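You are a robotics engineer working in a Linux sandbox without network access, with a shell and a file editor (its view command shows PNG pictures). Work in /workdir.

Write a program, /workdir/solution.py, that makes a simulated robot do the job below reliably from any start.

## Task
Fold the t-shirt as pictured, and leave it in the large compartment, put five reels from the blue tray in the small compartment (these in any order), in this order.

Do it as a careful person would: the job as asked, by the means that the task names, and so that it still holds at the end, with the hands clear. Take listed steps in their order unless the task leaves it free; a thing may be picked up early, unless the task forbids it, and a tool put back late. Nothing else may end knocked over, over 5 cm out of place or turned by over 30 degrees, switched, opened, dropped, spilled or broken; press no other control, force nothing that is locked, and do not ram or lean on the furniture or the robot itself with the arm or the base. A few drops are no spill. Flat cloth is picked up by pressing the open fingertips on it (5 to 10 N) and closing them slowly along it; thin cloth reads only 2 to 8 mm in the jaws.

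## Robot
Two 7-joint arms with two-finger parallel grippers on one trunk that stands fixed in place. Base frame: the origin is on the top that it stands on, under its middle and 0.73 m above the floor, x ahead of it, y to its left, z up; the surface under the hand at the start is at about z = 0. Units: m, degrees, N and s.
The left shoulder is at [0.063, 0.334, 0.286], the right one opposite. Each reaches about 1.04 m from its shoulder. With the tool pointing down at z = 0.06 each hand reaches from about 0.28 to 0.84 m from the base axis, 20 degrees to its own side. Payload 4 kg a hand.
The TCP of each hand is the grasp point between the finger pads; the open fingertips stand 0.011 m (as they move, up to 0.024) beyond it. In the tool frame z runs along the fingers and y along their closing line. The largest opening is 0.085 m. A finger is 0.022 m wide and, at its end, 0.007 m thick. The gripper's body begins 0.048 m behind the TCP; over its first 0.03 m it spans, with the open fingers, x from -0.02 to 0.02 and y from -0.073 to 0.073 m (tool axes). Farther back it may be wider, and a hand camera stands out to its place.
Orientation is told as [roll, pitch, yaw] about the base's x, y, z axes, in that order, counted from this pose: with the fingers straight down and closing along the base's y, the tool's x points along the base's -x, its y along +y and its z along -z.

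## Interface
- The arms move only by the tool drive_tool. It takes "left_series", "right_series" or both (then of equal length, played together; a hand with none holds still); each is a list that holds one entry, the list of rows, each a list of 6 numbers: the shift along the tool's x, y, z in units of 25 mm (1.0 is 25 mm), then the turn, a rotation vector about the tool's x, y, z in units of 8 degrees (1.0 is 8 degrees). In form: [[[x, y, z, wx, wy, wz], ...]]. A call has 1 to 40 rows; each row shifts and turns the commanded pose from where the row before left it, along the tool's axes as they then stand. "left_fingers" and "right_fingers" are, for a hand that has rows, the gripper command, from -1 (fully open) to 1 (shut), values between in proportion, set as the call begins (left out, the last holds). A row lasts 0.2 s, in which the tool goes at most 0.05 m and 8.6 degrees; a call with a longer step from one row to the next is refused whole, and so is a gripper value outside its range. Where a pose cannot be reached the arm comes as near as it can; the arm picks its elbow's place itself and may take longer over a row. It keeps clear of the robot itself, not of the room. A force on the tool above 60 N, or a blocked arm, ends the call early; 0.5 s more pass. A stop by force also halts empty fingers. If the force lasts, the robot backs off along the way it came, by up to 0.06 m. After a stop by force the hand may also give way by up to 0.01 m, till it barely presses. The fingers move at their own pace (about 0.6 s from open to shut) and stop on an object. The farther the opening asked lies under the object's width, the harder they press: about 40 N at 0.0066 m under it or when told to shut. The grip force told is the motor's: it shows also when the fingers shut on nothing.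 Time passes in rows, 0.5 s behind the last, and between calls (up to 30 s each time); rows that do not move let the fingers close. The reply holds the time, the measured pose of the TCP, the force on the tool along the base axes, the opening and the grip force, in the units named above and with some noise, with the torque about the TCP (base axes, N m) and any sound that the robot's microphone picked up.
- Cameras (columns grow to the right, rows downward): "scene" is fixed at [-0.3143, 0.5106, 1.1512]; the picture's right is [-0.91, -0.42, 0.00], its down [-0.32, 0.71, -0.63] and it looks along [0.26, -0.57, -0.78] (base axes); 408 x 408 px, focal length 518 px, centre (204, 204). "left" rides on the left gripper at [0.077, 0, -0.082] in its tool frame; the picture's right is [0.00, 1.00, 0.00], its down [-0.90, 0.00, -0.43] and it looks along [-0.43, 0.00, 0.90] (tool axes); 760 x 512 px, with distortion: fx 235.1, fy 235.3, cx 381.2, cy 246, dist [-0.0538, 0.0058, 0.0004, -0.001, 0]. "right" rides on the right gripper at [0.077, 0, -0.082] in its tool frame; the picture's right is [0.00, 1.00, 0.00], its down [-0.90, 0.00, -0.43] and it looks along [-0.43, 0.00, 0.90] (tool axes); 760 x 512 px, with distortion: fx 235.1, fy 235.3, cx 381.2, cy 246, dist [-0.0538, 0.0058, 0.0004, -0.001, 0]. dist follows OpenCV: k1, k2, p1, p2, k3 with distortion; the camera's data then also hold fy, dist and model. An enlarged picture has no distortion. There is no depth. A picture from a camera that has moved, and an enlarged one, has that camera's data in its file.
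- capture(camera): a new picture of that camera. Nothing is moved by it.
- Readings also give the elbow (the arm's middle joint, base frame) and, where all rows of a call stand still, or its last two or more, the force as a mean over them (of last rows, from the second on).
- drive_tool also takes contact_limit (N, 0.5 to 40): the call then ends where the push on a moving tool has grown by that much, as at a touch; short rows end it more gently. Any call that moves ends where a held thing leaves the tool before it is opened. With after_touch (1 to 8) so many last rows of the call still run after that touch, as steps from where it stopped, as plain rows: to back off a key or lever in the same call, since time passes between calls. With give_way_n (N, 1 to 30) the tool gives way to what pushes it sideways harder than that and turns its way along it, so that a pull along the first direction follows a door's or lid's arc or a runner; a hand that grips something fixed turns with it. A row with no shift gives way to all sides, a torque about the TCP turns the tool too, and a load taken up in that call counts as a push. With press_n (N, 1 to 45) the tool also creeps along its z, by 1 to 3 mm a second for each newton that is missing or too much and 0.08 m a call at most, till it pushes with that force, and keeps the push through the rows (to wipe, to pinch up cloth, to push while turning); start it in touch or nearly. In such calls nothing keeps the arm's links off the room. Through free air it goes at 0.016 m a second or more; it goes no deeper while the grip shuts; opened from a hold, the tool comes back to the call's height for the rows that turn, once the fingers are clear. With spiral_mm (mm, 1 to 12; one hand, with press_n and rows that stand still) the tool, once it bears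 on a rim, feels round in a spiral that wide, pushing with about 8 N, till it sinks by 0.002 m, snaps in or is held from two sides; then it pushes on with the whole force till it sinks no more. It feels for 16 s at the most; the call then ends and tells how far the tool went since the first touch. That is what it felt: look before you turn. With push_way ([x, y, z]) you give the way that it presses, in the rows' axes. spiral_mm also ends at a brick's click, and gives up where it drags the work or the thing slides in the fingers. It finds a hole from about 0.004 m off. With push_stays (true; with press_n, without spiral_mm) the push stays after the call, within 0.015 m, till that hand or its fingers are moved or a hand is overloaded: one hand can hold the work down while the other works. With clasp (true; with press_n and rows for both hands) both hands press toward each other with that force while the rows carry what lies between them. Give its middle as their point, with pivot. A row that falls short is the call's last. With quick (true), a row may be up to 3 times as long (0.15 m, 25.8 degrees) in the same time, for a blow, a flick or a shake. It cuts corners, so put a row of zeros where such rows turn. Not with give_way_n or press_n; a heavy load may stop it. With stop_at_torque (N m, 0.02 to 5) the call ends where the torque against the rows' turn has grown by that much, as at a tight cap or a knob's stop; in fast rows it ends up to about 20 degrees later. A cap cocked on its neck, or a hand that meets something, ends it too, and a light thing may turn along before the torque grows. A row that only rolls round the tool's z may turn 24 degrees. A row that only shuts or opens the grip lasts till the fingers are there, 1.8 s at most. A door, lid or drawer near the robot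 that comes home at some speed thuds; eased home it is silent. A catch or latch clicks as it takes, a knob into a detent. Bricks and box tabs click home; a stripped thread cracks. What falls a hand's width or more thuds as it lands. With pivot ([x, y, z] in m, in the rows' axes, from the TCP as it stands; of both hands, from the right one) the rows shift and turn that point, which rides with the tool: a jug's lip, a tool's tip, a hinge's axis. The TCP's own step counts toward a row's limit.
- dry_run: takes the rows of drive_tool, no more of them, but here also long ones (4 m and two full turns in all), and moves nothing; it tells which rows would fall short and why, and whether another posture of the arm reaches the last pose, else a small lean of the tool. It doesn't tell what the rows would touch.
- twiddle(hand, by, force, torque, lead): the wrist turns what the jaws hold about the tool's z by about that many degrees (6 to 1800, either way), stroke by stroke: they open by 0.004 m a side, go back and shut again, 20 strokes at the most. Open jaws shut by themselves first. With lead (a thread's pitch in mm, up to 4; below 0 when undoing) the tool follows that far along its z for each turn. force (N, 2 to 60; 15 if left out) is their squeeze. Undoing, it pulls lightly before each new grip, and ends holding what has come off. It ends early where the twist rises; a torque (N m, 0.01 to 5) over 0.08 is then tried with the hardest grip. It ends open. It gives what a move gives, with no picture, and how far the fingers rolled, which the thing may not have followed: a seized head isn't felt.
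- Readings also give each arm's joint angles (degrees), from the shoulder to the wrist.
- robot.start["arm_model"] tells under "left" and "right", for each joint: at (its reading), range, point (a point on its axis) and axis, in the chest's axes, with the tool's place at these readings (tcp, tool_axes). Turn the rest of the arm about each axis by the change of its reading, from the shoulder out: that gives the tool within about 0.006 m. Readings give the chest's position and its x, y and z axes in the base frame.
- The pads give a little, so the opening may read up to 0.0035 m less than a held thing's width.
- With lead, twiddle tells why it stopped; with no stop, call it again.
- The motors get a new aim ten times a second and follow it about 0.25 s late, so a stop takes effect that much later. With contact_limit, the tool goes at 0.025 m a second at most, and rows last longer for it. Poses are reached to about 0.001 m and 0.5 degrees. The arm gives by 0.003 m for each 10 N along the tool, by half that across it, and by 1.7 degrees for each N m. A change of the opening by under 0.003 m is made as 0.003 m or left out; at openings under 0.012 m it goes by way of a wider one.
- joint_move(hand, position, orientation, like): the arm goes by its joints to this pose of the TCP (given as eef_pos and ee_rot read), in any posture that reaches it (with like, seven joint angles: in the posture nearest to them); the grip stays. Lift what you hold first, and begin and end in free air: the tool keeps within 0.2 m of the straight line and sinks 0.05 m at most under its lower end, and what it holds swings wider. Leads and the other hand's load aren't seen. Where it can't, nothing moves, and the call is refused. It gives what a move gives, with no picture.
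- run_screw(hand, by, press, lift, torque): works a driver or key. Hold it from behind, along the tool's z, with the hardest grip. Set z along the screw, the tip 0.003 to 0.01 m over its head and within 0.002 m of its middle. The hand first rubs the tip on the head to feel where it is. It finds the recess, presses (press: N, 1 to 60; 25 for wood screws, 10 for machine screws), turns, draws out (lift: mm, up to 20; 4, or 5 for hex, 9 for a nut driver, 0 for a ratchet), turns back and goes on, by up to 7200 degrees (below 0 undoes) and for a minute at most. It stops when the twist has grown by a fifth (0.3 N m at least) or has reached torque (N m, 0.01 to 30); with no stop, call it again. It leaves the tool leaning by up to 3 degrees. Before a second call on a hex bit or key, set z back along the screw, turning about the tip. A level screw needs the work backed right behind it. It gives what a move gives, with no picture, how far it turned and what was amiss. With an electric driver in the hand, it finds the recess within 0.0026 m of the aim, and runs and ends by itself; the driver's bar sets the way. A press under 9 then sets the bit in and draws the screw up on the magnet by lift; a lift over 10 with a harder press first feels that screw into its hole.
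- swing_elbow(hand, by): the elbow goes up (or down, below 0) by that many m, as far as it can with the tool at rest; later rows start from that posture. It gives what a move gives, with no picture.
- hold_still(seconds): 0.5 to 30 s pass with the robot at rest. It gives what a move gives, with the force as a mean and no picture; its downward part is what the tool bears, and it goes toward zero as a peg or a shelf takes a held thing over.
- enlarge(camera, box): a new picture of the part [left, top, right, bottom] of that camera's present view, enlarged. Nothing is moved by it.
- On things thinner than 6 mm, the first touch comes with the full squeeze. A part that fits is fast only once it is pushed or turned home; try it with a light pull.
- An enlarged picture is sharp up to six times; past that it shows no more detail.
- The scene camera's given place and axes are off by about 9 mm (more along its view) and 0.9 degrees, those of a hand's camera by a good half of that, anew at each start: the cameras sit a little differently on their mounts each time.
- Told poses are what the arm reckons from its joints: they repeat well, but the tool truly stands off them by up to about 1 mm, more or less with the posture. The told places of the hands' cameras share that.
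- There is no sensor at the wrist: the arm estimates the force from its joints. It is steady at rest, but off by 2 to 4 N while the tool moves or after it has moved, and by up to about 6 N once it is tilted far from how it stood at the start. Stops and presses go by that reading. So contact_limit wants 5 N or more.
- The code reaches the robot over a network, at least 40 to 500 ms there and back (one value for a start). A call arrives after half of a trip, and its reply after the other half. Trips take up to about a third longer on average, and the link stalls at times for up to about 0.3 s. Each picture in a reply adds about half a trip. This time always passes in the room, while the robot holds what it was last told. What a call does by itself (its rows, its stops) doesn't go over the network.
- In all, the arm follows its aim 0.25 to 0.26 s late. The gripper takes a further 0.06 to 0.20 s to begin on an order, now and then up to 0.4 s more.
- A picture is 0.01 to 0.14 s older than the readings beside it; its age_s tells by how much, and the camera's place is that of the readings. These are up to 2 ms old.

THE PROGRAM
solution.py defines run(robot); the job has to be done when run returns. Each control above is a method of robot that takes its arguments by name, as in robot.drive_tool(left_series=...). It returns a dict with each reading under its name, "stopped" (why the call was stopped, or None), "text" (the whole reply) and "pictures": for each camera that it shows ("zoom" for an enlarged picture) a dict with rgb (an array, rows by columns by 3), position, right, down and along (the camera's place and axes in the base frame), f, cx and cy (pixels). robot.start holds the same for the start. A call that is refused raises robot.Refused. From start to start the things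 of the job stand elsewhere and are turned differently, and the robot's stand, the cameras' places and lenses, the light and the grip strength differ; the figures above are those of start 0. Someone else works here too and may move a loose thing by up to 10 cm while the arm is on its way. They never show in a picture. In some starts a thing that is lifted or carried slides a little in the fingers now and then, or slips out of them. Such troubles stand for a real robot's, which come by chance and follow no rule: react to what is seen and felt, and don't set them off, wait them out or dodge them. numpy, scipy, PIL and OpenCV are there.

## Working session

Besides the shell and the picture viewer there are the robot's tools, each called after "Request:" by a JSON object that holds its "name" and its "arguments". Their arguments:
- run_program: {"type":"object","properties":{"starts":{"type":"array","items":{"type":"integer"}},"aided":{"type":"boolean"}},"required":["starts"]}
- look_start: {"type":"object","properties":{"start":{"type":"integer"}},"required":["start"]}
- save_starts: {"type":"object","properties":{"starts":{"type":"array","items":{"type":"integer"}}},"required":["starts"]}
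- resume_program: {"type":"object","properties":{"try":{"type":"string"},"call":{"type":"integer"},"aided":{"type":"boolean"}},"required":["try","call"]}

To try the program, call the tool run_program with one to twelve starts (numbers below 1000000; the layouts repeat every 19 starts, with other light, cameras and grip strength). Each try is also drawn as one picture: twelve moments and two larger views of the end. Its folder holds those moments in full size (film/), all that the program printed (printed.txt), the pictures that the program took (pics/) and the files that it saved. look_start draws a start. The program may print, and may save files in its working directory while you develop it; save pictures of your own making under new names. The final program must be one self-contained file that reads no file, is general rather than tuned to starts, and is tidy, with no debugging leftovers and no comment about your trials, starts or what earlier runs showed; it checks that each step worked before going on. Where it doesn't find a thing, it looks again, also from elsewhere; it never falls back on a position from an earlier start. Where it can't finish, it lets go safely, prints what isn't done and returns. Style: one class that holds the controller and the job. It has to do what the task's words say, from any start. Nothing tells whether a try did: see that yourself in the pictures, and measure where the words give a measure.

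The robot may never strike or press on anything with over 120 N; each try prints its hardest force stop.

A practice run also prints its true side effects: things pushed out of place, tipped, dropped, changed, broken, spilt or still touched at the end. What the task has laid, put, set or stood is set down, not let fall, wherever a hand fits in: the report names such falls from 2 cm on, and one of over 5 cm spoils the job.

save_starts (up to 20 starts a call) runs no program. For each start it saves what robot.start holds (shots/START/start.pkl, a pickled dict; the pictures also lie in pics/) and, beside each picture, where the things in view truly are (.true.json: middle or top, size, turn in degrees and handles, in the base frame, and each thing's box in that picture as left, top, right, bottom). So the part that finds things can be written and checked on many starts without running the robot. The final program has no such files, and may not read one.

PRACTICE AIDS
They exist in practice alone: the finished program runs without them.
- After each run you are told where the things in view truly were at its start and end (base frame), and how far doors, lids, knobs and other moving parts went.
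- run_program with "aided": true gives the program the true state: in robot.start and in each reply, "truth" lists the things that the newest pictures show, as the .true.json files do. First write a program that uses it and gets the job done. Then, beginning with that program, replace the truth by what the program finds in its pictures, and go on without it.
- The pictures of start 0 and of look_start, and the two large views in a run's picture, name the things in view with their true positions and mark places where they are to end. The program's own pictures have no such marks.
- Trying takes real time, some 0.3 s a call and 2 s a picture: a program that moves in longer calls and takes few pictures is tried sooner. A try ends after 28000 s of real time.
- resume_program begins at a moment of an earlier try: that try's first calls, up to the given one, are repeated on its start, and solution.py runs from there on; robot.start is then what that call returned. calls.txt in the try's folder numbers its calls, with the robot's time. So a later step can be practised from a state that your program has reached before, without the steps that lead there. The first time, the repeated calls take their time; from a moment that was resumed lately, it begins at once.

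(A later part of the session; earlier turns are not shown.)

```bash
cd /workdir && cat src/70_spread.py src/75_fold.py
```

```text
    # ------------------------------------------------------------ taking hold of cloth

    def pinch(self, grips, gap=0.032, height=0.1):
        """Press the open fingertips on the cloth and close them; the grips have the tips on the bench."""
        self.travel({hand: raised(grip, 0.03) for hand, grip in grips.items()}, dict.fromkeys(grips, gap), height)
        lows = {hand: raised(grip, 0.0005 + 0.008 * abs(grip[1][2, 0]) + 0.4 * gap * abs(grip[1][2, 1]))
                for hand, grip in grips.items()}
        for _ in grips:
            if not self.drive({hand: [low] for hand, low in lows.items()}, 0.05, contact_limit=20):
                break
            for hand in grips:
                push = self.state[hand + "_wrist_force"][2]
                if push > 15:
                    lows[hand] = raised(self.pose(hand), 0.0002 * (push - 10))
        else:
            self.drive({hand: [low] for hand, low in lows.items()}, 0.02)
        self.jaws(dict.fromkeys(grips, 0))
        self.check_hold(grips)

    def check_hold(self, hands):
        for hand in hands:
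            if not self.holds(hand):
                raise Failed(f"the {hand} hand has no hold of the cloth")

    def carry(self, steps, speed=0.2, spin=40.0, **options):
        """Take cloth through these steps."""
        self.move(together(steps), speed, spin, **options)
        self.check_hold(steps[0])

    def release(self, hands, stroke=(0.0, 0.0), gap=0.02):
        """Let cloth go, stroking its edge down along the way."""
        self.jaws(dict.fromkeys(hands, gap))
        self.move({hand: [self.pose(hand)[0] + at(stroke, 0.004), self.pose(hand)[0] + at(1.2 * np.array(stroke), 0.06)]
                   for hand in hands}, 0.12)

    def facing(self, centre, z, half, angle=0.0, lean=0.0):
        """Both hands at the ends of a level line, their cameras facing each other."""
        across = heading(90 + angle)
        return {hand: self.fingers_at(hand, np.array(centre) + s * half * across, z, -s * across, (lean, 0.0))
                for hand, s in SIDE.items()}

    def straight_up(self, hands, z):
        return {hand: self.fingers_at(hand, self.tips(hand)[:2], z, self.pose(hand)[1][:2, 0]) for hand in hands}

    # ------------------------------------------------------------ spreading the shirt

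    def draw_out(self, hand):
        """Let the shirt hang from one hand, and lay it out along the wall as a rope."""
        s = SIDE[hand]
        start = -0.22 if hand == "left" else 0.04

        def step(x, along, z):
            return {hand: self.fingers_at(hand, (x, start + s * along), z, (0, -s))}
        self.carry([self.straight_up([hand], max(0.3, self.tips(hand)[2])), step(0.47, 0.0, 0.54)], 0.28, 50, rest=2)
        self.carry([step(0.5, 0.35, 0.16), step(0.5, 0.55, 0.02)], 0.28, 50)

    def put_down_cloth(self):
        """After a miss or a slip: lay down what the hands still hold, clear of the trays."""
        holding = [hand for hand in HANDS if self.holds(hand)]
        empty = [hand for hand in HANDS if hand not in holding]
        if empty:
            self.move({hand: [raised(self.pose(hand), 0.05)] for hand in empty}, gaps=dict.fromkeys(empty, 0.03))
        if max((self.tips(hand)[2] for hand in holding), default=0.0) > 0.06:
            if empty:
                self.rest(*empty)
                self.draw_out(holding[0])
            else:
                half = np.linalg.norm(self.tips("left") - self.tips("right")) / 2
                self.carry([self.facing((0.45, MIDDLE), z, max(half, 0.13)) for z in (0.3, 0.05)])
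        if holding:
            self.release(holding, gap=0.04)

    def first_hold(self, shirt):
        """Take the crumpled shirt at a place that stands out from it. Returns the hand."""
        inner = ndimage.binary_erosion(shirt.mask, disc(14))
        points = shirt.view.xy[::8, ::8][inner[::8, ::8]]
        worth = np.linalg.norm(points - shirt.middle, axis=1) - 0.4 * np.linalg.norm(points - (0.33, MIDDLE), axis=1)
        tray = np.abs(own(self.place["kit tray"], points)) - TRAY[:2]
        worth -= np.abs(tray.max(1)) < 0.035
        for reel in self.reels:
            worth -= np.linalg.norm(points - reel, axis=1) < 0.07
        worth -= (points[:, 0] > 0.565) | (points[:, 0] < 0.15)
        point = points[np.argmax(worth + 0.02 * np.random.rand(len(points)))]
        point[0] = min(point[0], 0.565)
        hand = "left" if point[1] > -0.27 else "right"
        if hand == "right":
            self.rest()
        self.pinch({hand: self.fingers_at(hand, point, 0.0, (0, -SIDE[hand]), level=True)}, 0.04, 0.18)
        return hand

    def tip_grip(self, hand, shirt, tip):
        point = bite(shirt, tip)
        return self.fingers_at(hand, (min(point[0], 0.568), point[1]), 0.0, (0, -SIDE[hand]), level=True)

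    def shake_out(self, shirt):
        """Hang the shirt from one lowest point after another, till the hands hold two far corners."""
        hand = self.first_hold(shirt)
        for turns in range(5):
            other = HANDS[1 - HANDS.index(hand)]
            self.draw_out(hand)
            rope = shirt_in(self.overview(other))
            if rope is None:
                raise Failed("the shirt is out of sight")
            distances = np.linalg.norm(rope.border - self.tips(hand)[:2], axis=1)
            self.pinch({other: self.tip_grip(other, rope, rope.border[np.argmax(distances)])}, 0.036)
            if distances.max() > 0.44 or turns == 4:
                break
            self.release([hand], gap=0.04)
            self.rest(hand)
            hand = other
        self.lay_between()

    def lay_between(self):
        """Lift the shirt between both hands, and lay what hangs from them toward the robot."""
        half = min(np.linalg.norm(self.tips("left") - self.tips("right")) + 0.01, 0.46) / 2
        way = [self.facing((x, MIDDLE - 0.01), z, half) for x, z in
               ((0.38, 0.4), (0.24, 0.345), (0.27, 0.24), (0.48, 0.06), (0.56, 0.016))]
        self.carry([self.straight_up(HANDS, 0.2)] + way, 0.23)
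        self.release(HANDS, gap=0.04)

    def take_sleeves(self, shirt, pose, side):
        """Take both sleeves' tips, one of which lies free on this side of the shirt."""
        free, other = (placed(pose, (SLEEVE_TIP[0], s * SLEEVE_TIP[1])) for s in (side, -side))
        way = unit(free - placed(pose, (0.27, 0.0)))
        free = tip_near(shirt, free, way, 0.05)
        tips = sorted([free, tip_near(shirt, other, unit(other - free), 0.1)], key=lambda tip: -tip[1])
        self.rest()
        self.pinch({hand: self.tip_grip(hand, shirt, tip) for hand, tip in zip(HANDS, tips)}, 0.036)

    def take_hem(self, shirt, pose, radius=0.03, swapped=False):
        """Take the hem's corners, each with the hand of its side or with the other."""
        grips = {}
        for hand, s in SIDE.items():
            s = -s if swapped else s
            along, inward = heading(pose[2]), -s * heading(pose[2] + 90)
            corner = tip_near(shirt, placed(pose, (0.0, s * HEM_HALF)), -along - inward, radius)
            grips[hand] = self.fingers_at(hand, corner + 0.01 * along + 0.015 * inward, 0.0, inward, level=True)
        self.pinch(grips)

    def lay_by_hem(self, shirt, pose):
        """Hang the shirt from its hem, and lay it face down with the collar toward the wall."""
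        face_up = print_share(shirt, pose, 0.2, 0.35) > 0.7
        self.take_hem(shirt, pose)
        for _ in range(4):
            span = self.tips("left") - self.tips("right")
            half, angle = min(np.linalg.norm(span), 0.292) / 2, bearing(span) - 90
            angle = (angle + 180) % 360 - 180
            way = [self.straight_up(HANDS, max(0.13, self.tips("left")[2]))]
            way += [self.facing((0.41, MIDDLE + 0.0005 * a), 0.465, half, a)
                    for a in np.linspace(angle if abs(angle) > 30 else 0.0, 0.0, 1 + int(abs(angle) / 40))]
            if face_up:
                self.swap_hem(way, half)
                face_up = False
                continue
            way += [self.facing((x, MIDDLE), z, half, lean=lean) for x, z, lean in
                    ((0.595, 0.44, 0.45), (0.595, 0.4, 0.45), (0.525, 0.33, 0.3), (0.37, 0.18, 0.0))]
            self.carry(way, 0.22)
            seen = shirt_in(self.picture("left"))
            face_up = bool(seen) and np.sum(seen.pale & seen.mask) * seen.view.res ** 2 > 0.3 * PRINT_AREA
            if not face_up:
                break
        self.carry([self.facing((x, MIDDLE), z, half) for x, z in ((0.26, 0.08), (0.185, 0.018))])
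        self.release(HANDS, gap=0.04)

    def swap_hem(self, way, half):
        """Give the hanging shirt a quarter turn, lay it down, and take each corner with the other hand."""
        way = way + [self.facing((0.405, y), z, half, angle) for y, z, angle in
                     ((-0.19, 0.46, -45), (-0.22, 0.43, -90), (-0.22, 0.2, -90), (-0.04, 0.016, -90))]
        self.carry(way, 0.22)
        self.release(HANDS, gap=0.04)
        shirt = self.see_shirt()
        pose = settle(shirt, HEM, np.array([0.405, -0.025, -90.0]))[0]
        self.rest()
        self.take_hem(shirt, pose, 0.045, swapped=True)

    @staticmethod
    def lies_flat(shirt, pose):
        """Whether the shirt lies spread face down, where there is room to fold it."""
        pose, share = settle(shirt, WHOLE, pose)
        pattern = np.array(WHOLE, np.float32)
        beyond = max(-cv2.pointPolygonTest(pattern, point, True) for point in own(pose, shirt.border).tolist())
        sleeves = min(extent(shirt, pose, [(0.31, 0.0)], (0, s))[0] for s in (1, -1))
        return (share > 0.74 and beyond < 0.018 and sleeves > 0.185 and print_share(shirt, pose, 0.2, 0.35) < 0.3
                and 0.145 < pose[0] < 0.19 and abs(pose[1] - MIDDLE) < 0.03 and abs(pose[2]) < 7)

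    def spread(self):
        """Work the shirt from whatever state it is in until it lies flat. Returns its pose."""
        by_hem = by_sleeves = 0
        while self.state["time"] < PATIENCE:
            shirt = self.see_shirt()
            pose, share = match(shirt, HEM)
            hem_free = share > 0.85 and abs(pose[2]) < 45 and 0.14 < pose[0] < 0.5
            if hem_free and self.lies_flat(shirt, pose):
                return settle(shirt, WHOLE, pose)[0]
            fits = {side: match(shirt, corners) for side, corners in SHOULDERS.items()}
            side = max(fits, key=lambda s: fits[s][1])
            try:
                if hem_free and by_hem < 3:
                    by_hem += 1
                    self.lay_by_hem(shirt, pose)
                elif fits[side][1] > 0.6 and abs(fits[side][0][2]) > 90 and by_sleeves < 2:
                    by_sleeves += 1
                    self.take_sleeves(shirt, fits[side][0], side)
                    self.lay_between()
                else:
                    by_hem = by_sleeves = 0
                    self.shake_out(shirt)
            except Failed as trouble:
                self.recover(trouble)
        raise Failed("the shirt would not lie flat")

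    def recover(self, trouble):
        """Go on after a step with the cloth that did not work out."""
        print(f"Trying again: {trouble}")
        for _ in range(3):
            try:
                return self.put_down_cloth()
            except Failed:
                continue
        self.let_go()

    # ------------------------------------------------------------ folding

    def arc(self, hand, end, z, rise):
        """Poses that swing the fingertips over to a place, as a flap swings about its fold."""
        start, rot = self.tips(hand)[:2], self.pose(hand)[1]
        radius = np.linalg.norm(end - start) / 2
        return [with_tips_at(start + (end - start) * (1 - np.cos(np.pi * t)) / 2,
                             0.004 + rise * radius * np.sin(np.pi * t) + (z - 0.004) * t, rot)
                for t in np.linspace(0, 1, 9)[1:]]

    def fold_side(self, pose, side, other_edge):
        """Fold one side in, then its sleeve. other_edge tells how far out the other side ends.

        The side is taken at the hem and at the armhole; this draws a tucked cuff out from under.
        The sleeve then lies on the flap with its tip over the bench, and is turned in by that tip.
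        """
        near, far = HANDS[::-1] if side > 0 else HANDS
        ahead, inward = heading(pose[2]), -side * heading(pose[2] + 90)
        extra = float(np.clip(PACKET[1] / 2 - other_edge, -0.01, 0.01)) if side > 0 else 0.0

        def spot(x, out):
            return placed(pose, (x, side * out))
        self.rest()
        self.pinch({near: self.fingers_at(near, spot(0.018, 0.152), 0.0, ahead, (-0.28 * (side < 0), 0), True),
                    far: self.fingers_at(far, spot(0.325, 0.152), 0.0, ahead, level=True)}, 0.028)
        arcs = {near: self.arc(near, spot(0.018, 0.038 + 2 * extra), 0.014, 0.85),
                far: self.arc(far, spot(0.325, 0.052 + 2 * extra), 0.016, 0.85)}
        self.move(arcs, 0.12)
        self.check_hold(HANDS)
        self.release([far], 0.008 * inward)
        self.move({far: [self.fingers_at(far, spot(0.29, 0.06), 0.19, ahead)]}, gaps={far: 0.06})
        shirt = shirt_in(self.picture(far), 0.006)
        if shirt is None:
            raise Failed("the sleeve is out of sight")
        tip = tip_near(shirt, spot(0.315, 0.14), -inward, 0.05)
        edge = np.mean(extent(shirt, pose, [(x, 0.0) for x in (0.215, 0.225, 0.235)], (0, -side)))
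        crease = (HEM_HALF + PACKET[1] / 2 if side < 0 else PACKET[1]) - edge
        point = tip + 0.008 * inward - 0.006 * ahead
        self.pinch({far: self.fingers_at(far, point, 0.0, ahead, level=True)}, 0.028)
        self.move({far: self.arc(far, spot(own(pose, point)[0], crease - 0.136), 0.018 + 0.005 * (side > 0), 0.7)}, 0.12)
        self.check_hold(HANDS)
        self.release(HANDS, 0.018 * inward)

    def fold_sides(self, pose):
        """Fold both sides and sleeves in. Returns the measures of the strip."""
        self.fold_side(pose, -1, HEM_HALF)
        shirt = self.see_shirt()
        pose, share = settle(shirt, [(0.0, -0.07)] + LEFT_HALF[:2], pose)
        folded = extent(shirt, pose, [(x, 0.0) for x in np.linspace(0.03, 0.39, 7)], (0, -1))
        if share < 0.8 or np.abs(folded - PACKET[1] / 2).max() > 0.02:
            raise Failed("the first side did not fold straight")
        self.fold_side(pose, 1, np.mean(folded[:4]))
        strip = oblong(self.see_shirt(0.008), pose, LENGTH - 0.01)
        if np.abs(strip.widths - PACKET[1]).max() > 0.02 or abs(strip.far.max() - LENGTH) > 0.02:
            raise Failed("the sides did not fold straight")
        return strip

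    @staticmethod
    def abreast(pose, x, z, leans, tilt=0.0):
        """Both hands side by side over the folded shirt, closing along it, their cameras outside.

        leans tell how far each wrist leans to the left, tilt how far the fingers point ahead.
        """
        ahead, left = at(heading(pose[2]), 0), at(heading(pose[2] + 90), 0)
        poses = {}
        for (hand, s), lean in zip(SIDE.items(), leans):
            rot = turn(left, -tilt) @ tool(turn(ahead, -lean) @ -UP, ahead)
            poses[hand] = with_tips_at(placed(pose, (x, s * 0.067)), z, flip_if(rot, s * rot[:, 0] @ left < 0))
        return poses

    def fold_hem(self, strip):
        """Fold the hem up to the collar. Returns the measures of the packet."""
        pose, leans = strip.pose, (20, 20)
        self.rest()
        self.pinch(self.abreast(pose, 0.007, 0.0, leans), 0.034)
        self.carry([self.abreast(pose, x, z, leans) for x, z in
                    ((0.015, 0.04), (0.055, 0.15), (0.115, 0.19), (0.17, 0.19))])
        shirt = shirt_in(self.picture("right"), 0.006)
        if shirt is None:
            raise Failed("the collar is out of sight")
        across = np.linspace(0.04, 0.064, 7)
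        neck = 0.3 + np.mean([extent(shirt, pose, np.c_[0 * across + 0.3, s * across], (1, 0)).max() for s in (1, -1)])
        left, right = (np.median(extent(shirt, pose, [(neck - d, 0.0) for d in (0.04, 0.06, 0.08)], (0, s)))
                       for s in (1, -1))
        if not LENGTH - 0.09 < neck < LENGTH + 0.01 or abs(left - right) > 0.04:
            raise Failed("the strip has moved away")
        end = np.r_[placed(pose, (neck - 0.034, (left - right) / 2)), pose[2]]
        self.carry([self.abreast(end, x, z, leans, tilt) for x, z, tilt in
                    ((-0.11, 0.163, 5), (-0.05, 0.11, 12), (0.0, 0.022, 18))], 0.18)
        self.release(HANDS, 0.016 * heading(pose[2]))
        return self.measure_packet(np.r_[placed(end, (0.03 - PACKET[0], 0.0)), pose[2]])

    def measure_packet(self, guess, z=0.014):
        shirt = self.see_shirt(z)
        packet = oblong(shirt, np.r_[shirt.middle - heading(guess[2]) * PACKET[0] / 2, guess[2]], PACKET[0])
        packet.shirt = shirt
        return packet

    @staticmethod
    def flaws(packet, slack=0.0):
        """What keeps a folded shirt from being the leaflet's neat rectangle."""
        points = own(packet.pose, packet.shirt.border)
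        size = np.array([np.median(packet.far), np.median(packet.widths)])
        outside = np.abs(points - (size[0] / 2, 0.0)) - size / 2
        found = []
        if np.abs(size - PACKET).max() > 0.017 + slack or np.abs(np.ptp(points, axis=0) - PACKET).max() > 0.017 + slack:
            found.append("it is not true to size")
        if outside[:, 1].max() > 0.01 + slack or outside[:, 0].max() > 0.015 + slack:
            found.append("something sticks out")
        return found

    def turn_into_tray(self, packet):
        """Lift the packet by its fold, and lay it the other way up in the large compartment."""
        right_edge = own((0, 0, 0), packet.shirt.border)[:, 1].min()
        self.rest()
        self.slide_tray(np.array([0.305, right_edge - 0.012 - TRAY[1], 0.0]))
        pose, leans = self.measure_packet(packet.pose).pose, (11, -11)
        self.rest()
        self.travel(self.abreast(pose, 0.015, 0.05, leans, 15), dict.fromkeys(HANDS, 0.045), 0.12)
        self.move(together([self.abreast(pose, 0.017, 0.007, leans, 15)]), 0.05)
        self.drive(together([self.abreast(pose, 0.024, 0.005, leans, 15)]), 0.02, gaps=dict.fromkeys(HANDS, 0))
        self.check_hold(HANDS)
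        self.carry([self.abreast(pose, x, z, leans, tilt) for x, z, tilt in
                    ((0.04, 0.08, 10), (0.08, 0.17, 0), (0.1, 0.245, 0))])
        tray = self.place["kit tray"]
        large = np.r_[placed(tray, (LARGE, 0.0)), tray[2]]
        self.carry([self.abreast(large, -0.12, 0.245, leans)], 0.15, rest=3)
        self.carry([self.abreast(large, x, z, leans, tilt) for x, z, tilt in
                    ((-0.12, 0.195, 0), (-0.062, 0.163, 0), (0.015, 0.094, -4), (0.068, 0.02, -7))], 0.15)
        self.release(HANDS, 0.02 * heading(tray[2]), 0.025)

    def pack_shirt(self):
        """Spread, fold and stow the shirt, beginning anew while the result is not neat.

        Returns what is still amiss with it.
        """
        while True:
            pose = self.spread()
            last = self.state["time"] > 0.75 * PATIENCE
            try:
                packet = self.fold_hem(self.fold_sides(pose))
                if self.flaws(packet, 0.02 if last else 0.004):
                    raise Failed("the packet is not neat: " + ", ".join(self.flaws(packet)))
                self.turn_into_tray(packet)
                self.rest()
                self.slide_tray(np.array([0.37, MIDDLE - 0.005, 0.0]))
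                flaws = self.inspect()
                if not flaws or last:
                    return flaws
                raise Failed("the shirt in the tray is not neat: " + ", ".join(flaws))
            except Failed as trouble:
                self.recover(trouble)
                self.clear_middle()

    def inspect(self):
        """Look at the shirt in the large compartment. Returns what is amiss."""
        tray = self.place["kit tray"]
        packet = self.measure_packet(tray, 0.018)
        flaws = self.flaws(packet)
        if print_share(packet.shirt, packet.pose, 0.05, 0.2) < 0.6:
            flaws.append("its print is not on top")
        if np.any(np.abs(own(tray, packet.shirt.border) - (LARGE, 0.0)) > (0.137, 0.116)):
            flaws.append("it lies over the compartment's wall")
        return flaws

    def clear_middle(self):
        """Make room to spread the shirt again: take it out of the kit tray, and put that back."""
        if self.place["kit tray"][1] < -0.5:
            return
        shirt = self.see_shirt()
        if np.any(np.all(np.abs(own(self.place["kit tray"], shirt.border)) < np.add(TRAY[:2], 0.02), axis=1)):
            for _ in range(4):
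                try:
                    hand = self.first_hold(shirt)
                    self.draw_out(hand)
                    self.release([hand], gap=0.04)
                    break
                except Failed as trouble:
                    self.recover(trouble)
                    shirt = self.see_shirt()
        self.rest()
        self.slide_tray(self.home["kit tray"])
```

```bash
cd /workdir && cat src/16_shirt.py src/14_find.py src/10_view.py src/12_mount.py
```

```text
# ---------------------------------------------------------------- seeing the shirt
# The shirt's own frame begins in the middle of its hem; x runs to the collar, y to the left.

HEM_HALF, LENGTH = 0.16, 0.435
SLEEVE_TIP = (0.32, 0.247)
LEFT_HALF = [(0.0, HEM_HALF), (0.257, HEM_HALF), (0.25, 0.213), SLEEVE_TIP, (0.39, 0.137), (0.422, 0.064),
             (LENGTH, 0.052), (0.42, 0.02)]
RIGHT_HALF = [(x, -y) for x, y in LEFT_HALF[::-1]]
WHOLE = LEFT_HALF + RIGHT_HALF + LEFT_HALF[:1]
HEM = [(0.12, -HEM_HALF), (0.0, -HEM_HALF), (0.0, HEM_HALF), (0.12, HEM_HALF)]
SHOULDERS = {1: [(0.2, HEM_HALF)] + LEFT_HALF[1:] + RIGHT_HALF[:4],
             -1: LEFT_HALF[-4:] + RIGHT_HALF[:-1] + [(0.2, -HEM_HALF)]}
PRINT_AREA = 0.003                  # of the pale print on its front
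PACKET = (0.22, 0.18)               # its length and width when folded


def shirt_in(cam, z=0.003):
    """The shirt in a picture: its region, its border with the outward normals, and its print."""
    view = top_view(cam, (0.0, WALL, -0.75, 0.42), z)
    red, blue = np.moveaxis(view.tint, -1, 0)
    pink = view.seen & (red > 0.06) & (red < 0.75) & (blue + 0.4 * red > 0.36) & (blue > 0.6 * red + 0.05)
    pink = largest(opened(pink, 3))
    if pink.sum() < 2000:
        return None
    pale = (red < -0.06) & (red > -0.28) & (blue > 0.12) & (view.light > 1.1 * np.median(view.light[pink]))
    mask = ndimage.binary_fill_holes(largest(closed(pink | pale & closed(pink, 30), 2)))
    cells = max(cv2.findContours(mask.astype(np.uint8), cv2.RETR_EXTERNAL, cv2.CHAIN_APPROX_NONE)[0], key=len)[:, 0]
    border = view.xy[cells[:, 1], cells[:, 0]]
    step = np.roll(border, -6, axis=0) - np.roll(border, 6, axis=0)
    normals = np.c_[step[:, 1], -step[:, 0]] / np.maximum(np.linalg.norm(step, axis=1, keepdims=True), 1e-9)
    clear = sample(view, view.seen, border + 0.004 * normals) > 0.5
    return SimpleNamespace(view=view, mask=mask, border=border[clear][::2], normals=normals[clear][::2],
                           middle=view.xy[mask].mean(0), pale=opened(pale, 2))


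def chain(corners):
    """Points every 5 mm along a clockwise chain of corners, with their outward normals."""
    points, normals = [], []
    for a, b in zip(np.array(corners[:-1]), np.array(corners[1:])):
        count = max(int(np.linalg.norm(b - a) / 0.005), 1)
        points += [a + (b - a) * (k + 0.5) / count for k in range(count)]
        normals += [left_of(unit(b - a))] * count
    return np.array(points), np.array(normals)


def settle(shirt, corners, pose):
    """Draw a part of the shirt's pattern onto its border. Returns the pose and the share that fits."""
    points, normals = chain(corners)
    tree = cKDTree(np.c_[shirt.border, 0.015 * shirt.normals])
    for reach in (0.025, 0.018, 0.014, 0.011, 0.01):
        here, outward = placed(pose, points), placed((0, 0, pose[2]), normals)
        distance, index = tree.query(np.c_[here, 0.015 * outward])
        near = distance < reach
        if near.sum() < 10:
            return pose, 0.0
        lever = here - pose[:2]
        rows = np.c_[outward, np.radians(lever[:, 0] * outward[:, 1] - lever[:, 1] * outward[:, 0])][near]
        gaps = np.sum((shirt.border[index] - here) * outward, 1)[near]
        pose = pose + np.linalg.solve(rows.T @ rows + np.diag([0.1, 0.1, 1e-7]), rows.T @ gaps)
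    return pose, near.mean()


def match(shirt, corners):
    """The pose at which a part of the shirt's pattern fits its border best, and the share that fits."""
    points, normals = chain(corners)
    middle, votes = points.mean(0), []
    for angle in range(-180, 180, 4):
        i, j = np.nonzero(placed((0, 0, angle), normals) @ shirt.normals[::2].T > 0.96)
        spots = shirt.border[::2][j] - placed((0, 0, angle), points - middle)[i]
        counts, x, y = np.histogram2d(*spots.T, bins=(100, 150), range=((-0.1, 0.7), (-0.75, 0.45)))
        counts = ndimage.gaussian_filter(counts, 0.8)
        a, b = np.unravel_index(np.argmax(counts), counts.shape)
        votes.append((counts[a, b], np.r_[placed((x[a] + 0.004, y[b] + 0.004, angle), -middle), angle]))
    votes.sort(key=lambda vote: -vote[0])
    return max((settle(shirt, corners, pose) for _, pose in votes[:14]), key=lambda fit: fit[1])


def tip_near(shirt, guess, way, radius):
    """The point of the border within this radius that lies farthest this way."""
    near = shirt.border[np.linalg.norm(shirt.border - guess, axis=1) < radius]
    if not len(near):
        raise Failed("a corner of the shirt is not where it should be")
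    return near[np.argmax(near @ way)]


def bite(shirt, tip, depth=0.017):
    """The point this deep in the cloth from one of its tips."""
    cloth = shirt.view.xy[shirt.mask]
    return tip + depth * unit(cloth[np.linalg.norm(cloth - tip, axis=1) < 0.04].mean(0) - tip)


def print_share(shirt, pose, start, end):
    """How much of the print shows on the shirt's middle line, from start to end."""
    x, y = own(pose, shirt.view.xy[shirt.pale]).T
    return np.sum((x > start) & (x < end) & (np.abs(y) < 0.06)) * shirt.view.res ** 2 / PRINT_AREA


def extent(shirt, pose, starts, way):
    """How far the cloth goes this way from points on it; all in the frame of that pose."""
    steps = np.arange(0, 0.5, 0.001)
    points = placed(pose, np.array(starts, float)[:, None] + steps[:, None] * np.array(way))
    return steps[np.argmin(sample(shirt.view, shirt.mask, points) > 0.5, axis=1)]


def oblong(shirt, pose, length):
    """Measure a folded shirt that lies about at this pose and is about this long.

    Returns its pose (the middle of its near end), its widths from near to far, and where
    it begins and ends along lines from its right side to its left.
    """
    along, across = np.linspace(0.02, length - 0.03, 9), np.linspace(-0.068, 0.068, 9)
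    for _ in range(3):
        left, right = (extent(shirt, pose, np.c_[along, 0 * along], (0, s)) for s in (1, -1))
        slope, shift = least_squares(lambda k: k[0] * along + k[1] - (left - right) / 2, [0.0, 0.0],
                                     loss="soft_l1", f_scale=0.002).x
        pose = np.r_[placed(pose, (0, shift)), pose[2] + np.degrees(np.arctan(slope))]
        near, far = (length / 2 + s * extent(shirt, pose, np.c_[0 * across + length / 2, across], (s, 0))
                     for s in (-1, 1))
        start = np.median(near)
        pose = np.r_[placed(pose, (start, 0)), pose[2]]
    return SimpleNamespace(pose=pose, widths=left + right, near=near - start, far=far - start)


# ---------------------------------------------------------------- finding the rigid things
# A thing's model lies in its own frame (x ahead, y to the left). Its spots are points of a known
# colour. Its edges are its borders with the bench: the way inward, the line that shows from
# within, and the line that shows from without.

def on_panel(y, up):
    """A point on the leaflet's sloping face; its own frame begins in the middle of its foot."""
    return np.array([up * np.sin(np.radians(PANEL_LEAN)), y, up * np.cos(np.radians(PANEL_LEAN))])


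LEAFLET = SimpleNamespace(
    name="leaflet",
    spots={"bench": [(-0.015, y, 0) for y in np.linspace(-0.2, 0.2, 7)] + [(0.005, y, 0) for y in (-0.23, 0.23) * 3],
           "pale": [on_panel(y, up) for y in np.linspace(-0.195, 0.195, 7) for up in (0.015, 0.1)],
           "pink": [on_panel(y, up) for y in (-0.138, 0.0, 0.138) for up in (0.2, 0.22)]},
    edges=[((1, 0, 0), *[[(0, -0.205, 0), (0, 0.205, 0)]] * 2)]
    + [((0, -s, 0), [on_panel(s * PANEL_HALF, 0.005), on_panel(s * PANEL_HALF, 0.2)],
        [(0.005, s * PANEL_HALF, 0), (0.18, s * PANEL_HALF, 0)]) for s in (-1, 1)])

KIT_TRAY = SimpleNamespace(
    name="kit tray",
    spots={kind: [(a * (TRAY[0] + out), b * (TRAY[1] + out), z) for a in (-1, -0.5, 0, 0.5, 1) for b in (-1, 0, 1)
                  if 1 in (abs(a), abs(b))] for kind, out, z in (("bench", 0.02, 0.005), ("pale", -0.01, 0.015))},
    edges=[((-s, 0, 0), *[[(s * TRAY[0], y, z) for y in (-0.1, 0.1)] for z in (TRAY[2], 0)]) for s in (-1, 1)]
    + [((0, -s, 0), *[[(x, s * TRAY[1], z) for x in (-0.16, 0.16)] for z in (TRAY[2], 0)]) for s in (-1, 1)])


def paleness(cam):
    """About 0 on the wooden and on the green bench, 0.2 on white, grey and cream."""
    red, blue = np.moveaxis(cam["tint"], -1, 0)
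    return np.minimum(np.minimum(blue, 0.2), np.maximum(2.0 * (red + 0.31), 0.0))


def search(thing, cams):
    """The pose on the bench at which a thing's spots fit best, and how well (1 at best)."""
    x, y = np.meshgrid(np.arange(0.05, 0.56, 0.015), np.arange(-1.05, 0.25, 0.015))
    shifts = np.stack([x, y, 0 * x], -1).reshape(-1, 1, 3)
    turns = np.arange(-42, 43, 6)
    score = np.zeros((len(turns), len(shifts)))
    for kind, spots in thing.spots.items():
        total, count = 0.0, 0.0
        for cam in cams:
            pale, red = paleness(cam) > 0.08, cam["tint"][..., 0] > 0.03
            match = {"bench": ~pale, "pale": pale & ~red, "pink": pale & red}[kind]
            values = lookup(cam, match, np.array([placed((0, 0, a), spots) + shifts for a in turns]))
            total, count = total + np.nansum(values, -1), count + np.isfinite(values).sum(-1)
        score += total / (count + 0.1 * len(spots)) / len(thing.spots)
    i, j = np.unravel_index(np.argmax(score), score.shape)
    return np.r_[shifts[j, 0, :2], turns[i]], score[i, j]


def edge_sightings(thing, cam, pose, reach):
    """Sight lines to the thing's borders in a picture, each with the model's point and tangent."""
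    steps, image = np.arange(-reach - 0.004, reach + 0.0041, 0.001), paleness(cam)
    for inward, within, without in thing.edges:
        way = turn(UP, pose[2]) @ inward
        start, end = np.array(within if (cam["position"] - placed(pose, within[0])) @ way > 0 else without)
        points = np.linspace(start, end, int(np.linalg.norm(end - start) / 0.008))
        values = lookup(cam, image, placed(pose, points)[:, None] + steps[:, None] * way, 1)
        rises = values[:, 8:] + values[:, 6:-2] - values[:, 2:-6] - values[:, :-8]
        for point, rise in zip(points, rises):
            if np.isfinite(rise).all() and rise.max() > 0.1:
                peak = np.maximum(rise - 0.7 * rise.max(), 0) * (np.abs(np.arange(len(rise)) - rise.argmax()) < 6)
                spot = placed(pose, point) + way * (peak @ steps[4:-4] / peak.sum())
                yield cam["position"], unit(spot - cam["position"]), point, unit(end - start)


def refine(thing, cams, pose):
    """The pose nearby that lays a thing's edges on those in the pictures; None if they aren't there."""
    for reach in (0.024, 0.012, 0.006):
        sightings = [s for cam in cams for s in edge_sightings(thing, cam, pose, reach)]
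        if len(sightings) < 12:
            return None
        eye, line, point, tangent = map(np.array, zip(*sightings))

        def misses(p):
            normal = np.cross(line, tangent @ turn(UP, p[2]).T)
            return np.sum((placed(p, point) - eye) * normal, 1) / np.linalg.norm(normal, axis=1)
        pose = least_squares(lambda p, guess: np.r_[misses(p), (p - guess) * [0.02, 0.02, 1e-4]], pose, args=(pose,),
                             loss="cauchy", f_scale=reach / 5, x_scale=[1, 1, 300]).x
    across = np.abs(tangent[np.abs(misses(pose)) < 0.003, 1]) > 0.7
    return pose if min(across.sum(), (~across).sum()) >= 6 and len(across) >= 20 else None


def reels_in(cam, area):
    """The middles of the reels that stand upright in the area: red discs with a pale rim."""
    view = top_view(cam, area, REEL_TOP)
    red = np.clip(view.tint[..., 0] - 1.2 * np.maximum(view.tint[..., 1] - 0.25, 0), 0, 0.6)
    light = np.log(view.light + 4)
    rows, columns = np.mgrid[-18:19, -18:19]
    radius, angle = np.hypot(rows, columns), np.degrees(np.arctan2(rows, columns)) % 360

    def ring(image, inner, outer, part=True):
        kernel = ((radius >= inner) & (radius < outer) & part).astype(np.float32)
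        return cv2.filter2D(image.astype(np.float32), -1, kernel / kernel.sum())
    face = ring(red, 4, 12)
    rims = np.array([face - ring(red, 14, 17, part) + ring(light, 14, 16.5, part) - ring(light, 5, 12)
                     for part in (angle // 60 == k for k in range(6))])
    score = rims.mean(0)
    peaks = ((score == cv2.dilate(score, disc(20))) & (score > 0.35) & (rims.min(0) > 0.18) & (face > 0.3)
             & (ring(view.seen, 0, 17) > 0.9))
    return list(view.xy[peaks])


# ---------------------------------------------------------------- pictures

def chroma(rgb, blur):
    """Log red/green and log blue/green: nearly the same in light and in shade."""
    log = np.log(cv2.GaussianBlur(rgb.astype(np.float32), (0, 0), blur) + 4)
    return np.dstack([log[..., 0] - log[..., 1], log[..., 2] - log[..., 1]])


def disc(radius):
    return cv2.getStructuringElement(cv2.MORPH_ELLIPSE, (2 * int(radius) + 1,) * 2)


def opened(mask, radius):
    return cv2.morphologyEx(mask.astype(np.uint8), cv2.MORPH_OPEN, disc(radius)) > 0


def closed(mask, radius):
    return cv2.morphologyEx(mask.astype(np.uint8), cv2.MORPH_CLOSE, disc(radius)) > 0


def largest(mask):
    count, labels, stats, _ = cv2.connectedComponentsWithStats(mask.astype(np.uint8))
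    return labels == 1 + np.argmax(stats[1:, cv2.CC_STAT_AREA]) if count > 1 else mask.astype(bool)


def free_of_gripper(cam):
    """The part of a hand camera's picture that its own gripper leaves free."""
    rows, columns = np.mgrid[:cam["rgb"].shape[0], :cam["rgb"].shape[1]]
    x, y = (columns - cam["cx"]) / cam["f"], (rows - cam["cy"]) / cam["f"]
    brightest = cv2.GaussianBlur(cam["rgb"].max(-1), (0, 0), 1.5)
    gripper = (y > 0.13 + 0.55 * np.maximum(np.abs(x) - 0.6, 0)) & (brightest < 0.5 * np.median(brightest))
    return cv2.dilate(gripper.astype(np.uint8), disc(0.035 * cam["f"])) == 0


def lookup(cam, image, points, order=0):
    """An image's values at points of the room; nan where the camera does not see them."""
    pixels = project(cam, points)
    image = np.where(cam["free"], image, np.nan).astype(np.float32)
    return ndimage.map_coordinates(image, [pixels[..., 1], pixels[..., 0]], order=order, cval=np.nan)


def top_view(cam, area, z, res=0.001):
    """A picture redrawn as seen from straight above, on the level plane at height z."""
    x, y = np.meshgrid(np.arange(area[1], area[0], -res), np.arange(area[3], area[2], -res), indexing="ij")
    pixels = project(cam, np.dstack([x, y, np.full_like(x, z)])).astype(np.float32)
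    rgb = cv2.remap(cam["rgb"], pixels, None, cv2.INTER_CUBIC, borderMode=cv2.BORDER_REPLICATE)
    return SimpleNamespace(
        rgb=rgb, res=res, corner=np.array([area[1], area[3]]), xy=np.dstack([x, y]),
        seen=cv2.remap(cam["free"].astype(np.uint8), pixels, None, cv2.INTER_NEAREST) > 0,
        light=cv2.GaussianBlur(rgb.astype(np.float32).mean(-1), (0, 0), 1.0),
        tint=chroma(rgb, 1.2) - cam.get("wood", 0.0))


def sample(view, image, xy):
    """The values of one of a top view's images at flat points."""
    cells = np.moveaxis((view.corner - np.asarray(xy, float)) / view.res, -1, 0)
    return ndimage.map_coordinates(image.astype(np.float32), cells, order=1)


def wood_colour(cam):
    """The bench's chroma as this camera sees it."""
    view = top_view(cam, (0.05, 0.6, -0.75, 0.35), 0.0, 0.004)
    colours = view.tint[view.seen & (view.light > 50)]
    return np.median(colours[colours[:, 1] < np.percentile(colours[:, 1], 40)], axis=0)


def remounted(cam, offset):
    """A camera's data with its mount shifted (m) and turned (rad) along its own axes."""
    axes = np.column_stack([cam["right"], cam["down"], cam["along"]])
    right, down, along = (axes @ Rotation.from_rotvec(offset[3:]).as_matrix()).T
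    return dict(cam, position=cam["position"] + axes @ offset[:3], right=right, down=down, along=along)


def mount_offsets(pictures):
    """How the hand cameras truly sit: the offsets that let the sight lines of like spots meet."""
    sift, spots = cv2.SIFT_create(2500, contrastThreshold=0.02, enable_precise_upscale=True), []
    for hand, cam in pictures:
        gray = cv2.cvtColor(cam["rgb"], cv2.COLOR_RGB2GRAY)
        points, looks = sift.detectAndCompute(gray, cam["free"].astype(np.uint8))
        axes = np.column_stack([cam["right"], cam["down"], cam["along"]])
        lines = rays(cam, [point.pt for point in points]) @ axes
        spots.append((lines / np.linalg.norm(lines, axis=1, keepdims=True), looks))
    pairs = []
    for i, j in zip(*np.triu_indices(len(pictures), 1)):
        found = cv2.BFMatcher().knnMatch(spots[i][1], spots[j][1], k=2)
        index = np.array([(a.queryIdx, a.trainIdx) for a, b in found if a.distance < 0.75 * b.distance])
        if len(index) >= 8:
            pairs.append((i, j, spots[i][0][index[:, 0]], spots[j][0][index[:, 1]]))
    usual = np.tile([0.004] * 3 + [0.007] * 3, 2)

    def misses(offsets):
        cams = [remounted(cam, offsets.reshape(2, 6)[HANDS.index(hand)]) for hand, cam in pictures]
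        angles = [np.zeros(0)]
        for i, j, a, b in pairs:
            a, b = (d @ np.array([cams[k][axis] for axis in ("right", "down", "along")]) for k, d in ((i, a), (j, b)))
            span = cams[j]["position"] - cams[i]["position"]
            n, m = np.cross(span, a), np.cross(span, b)
            angles.append(np.sum(n * b, axis=1) / np.sqrt(np.sum(n * n + m * m, axis=1) + 1e-9))
        return np.concatenate(angles)

    offsets = np.zeros(12)
    for gate in (0.05, 0.015, 0.006, 0.004):
        good = np.abs(misses(offsets)) < gate
        offsets = least_squares(lambda o: np.r_[misses(o)[good] * 2 / gate, 0.5 * o / usual], offsets,
                                loss="soft_l1", x_scale=usual).x
    return dict(zip(HANDS, offsets.reshape(2, 6)))
```

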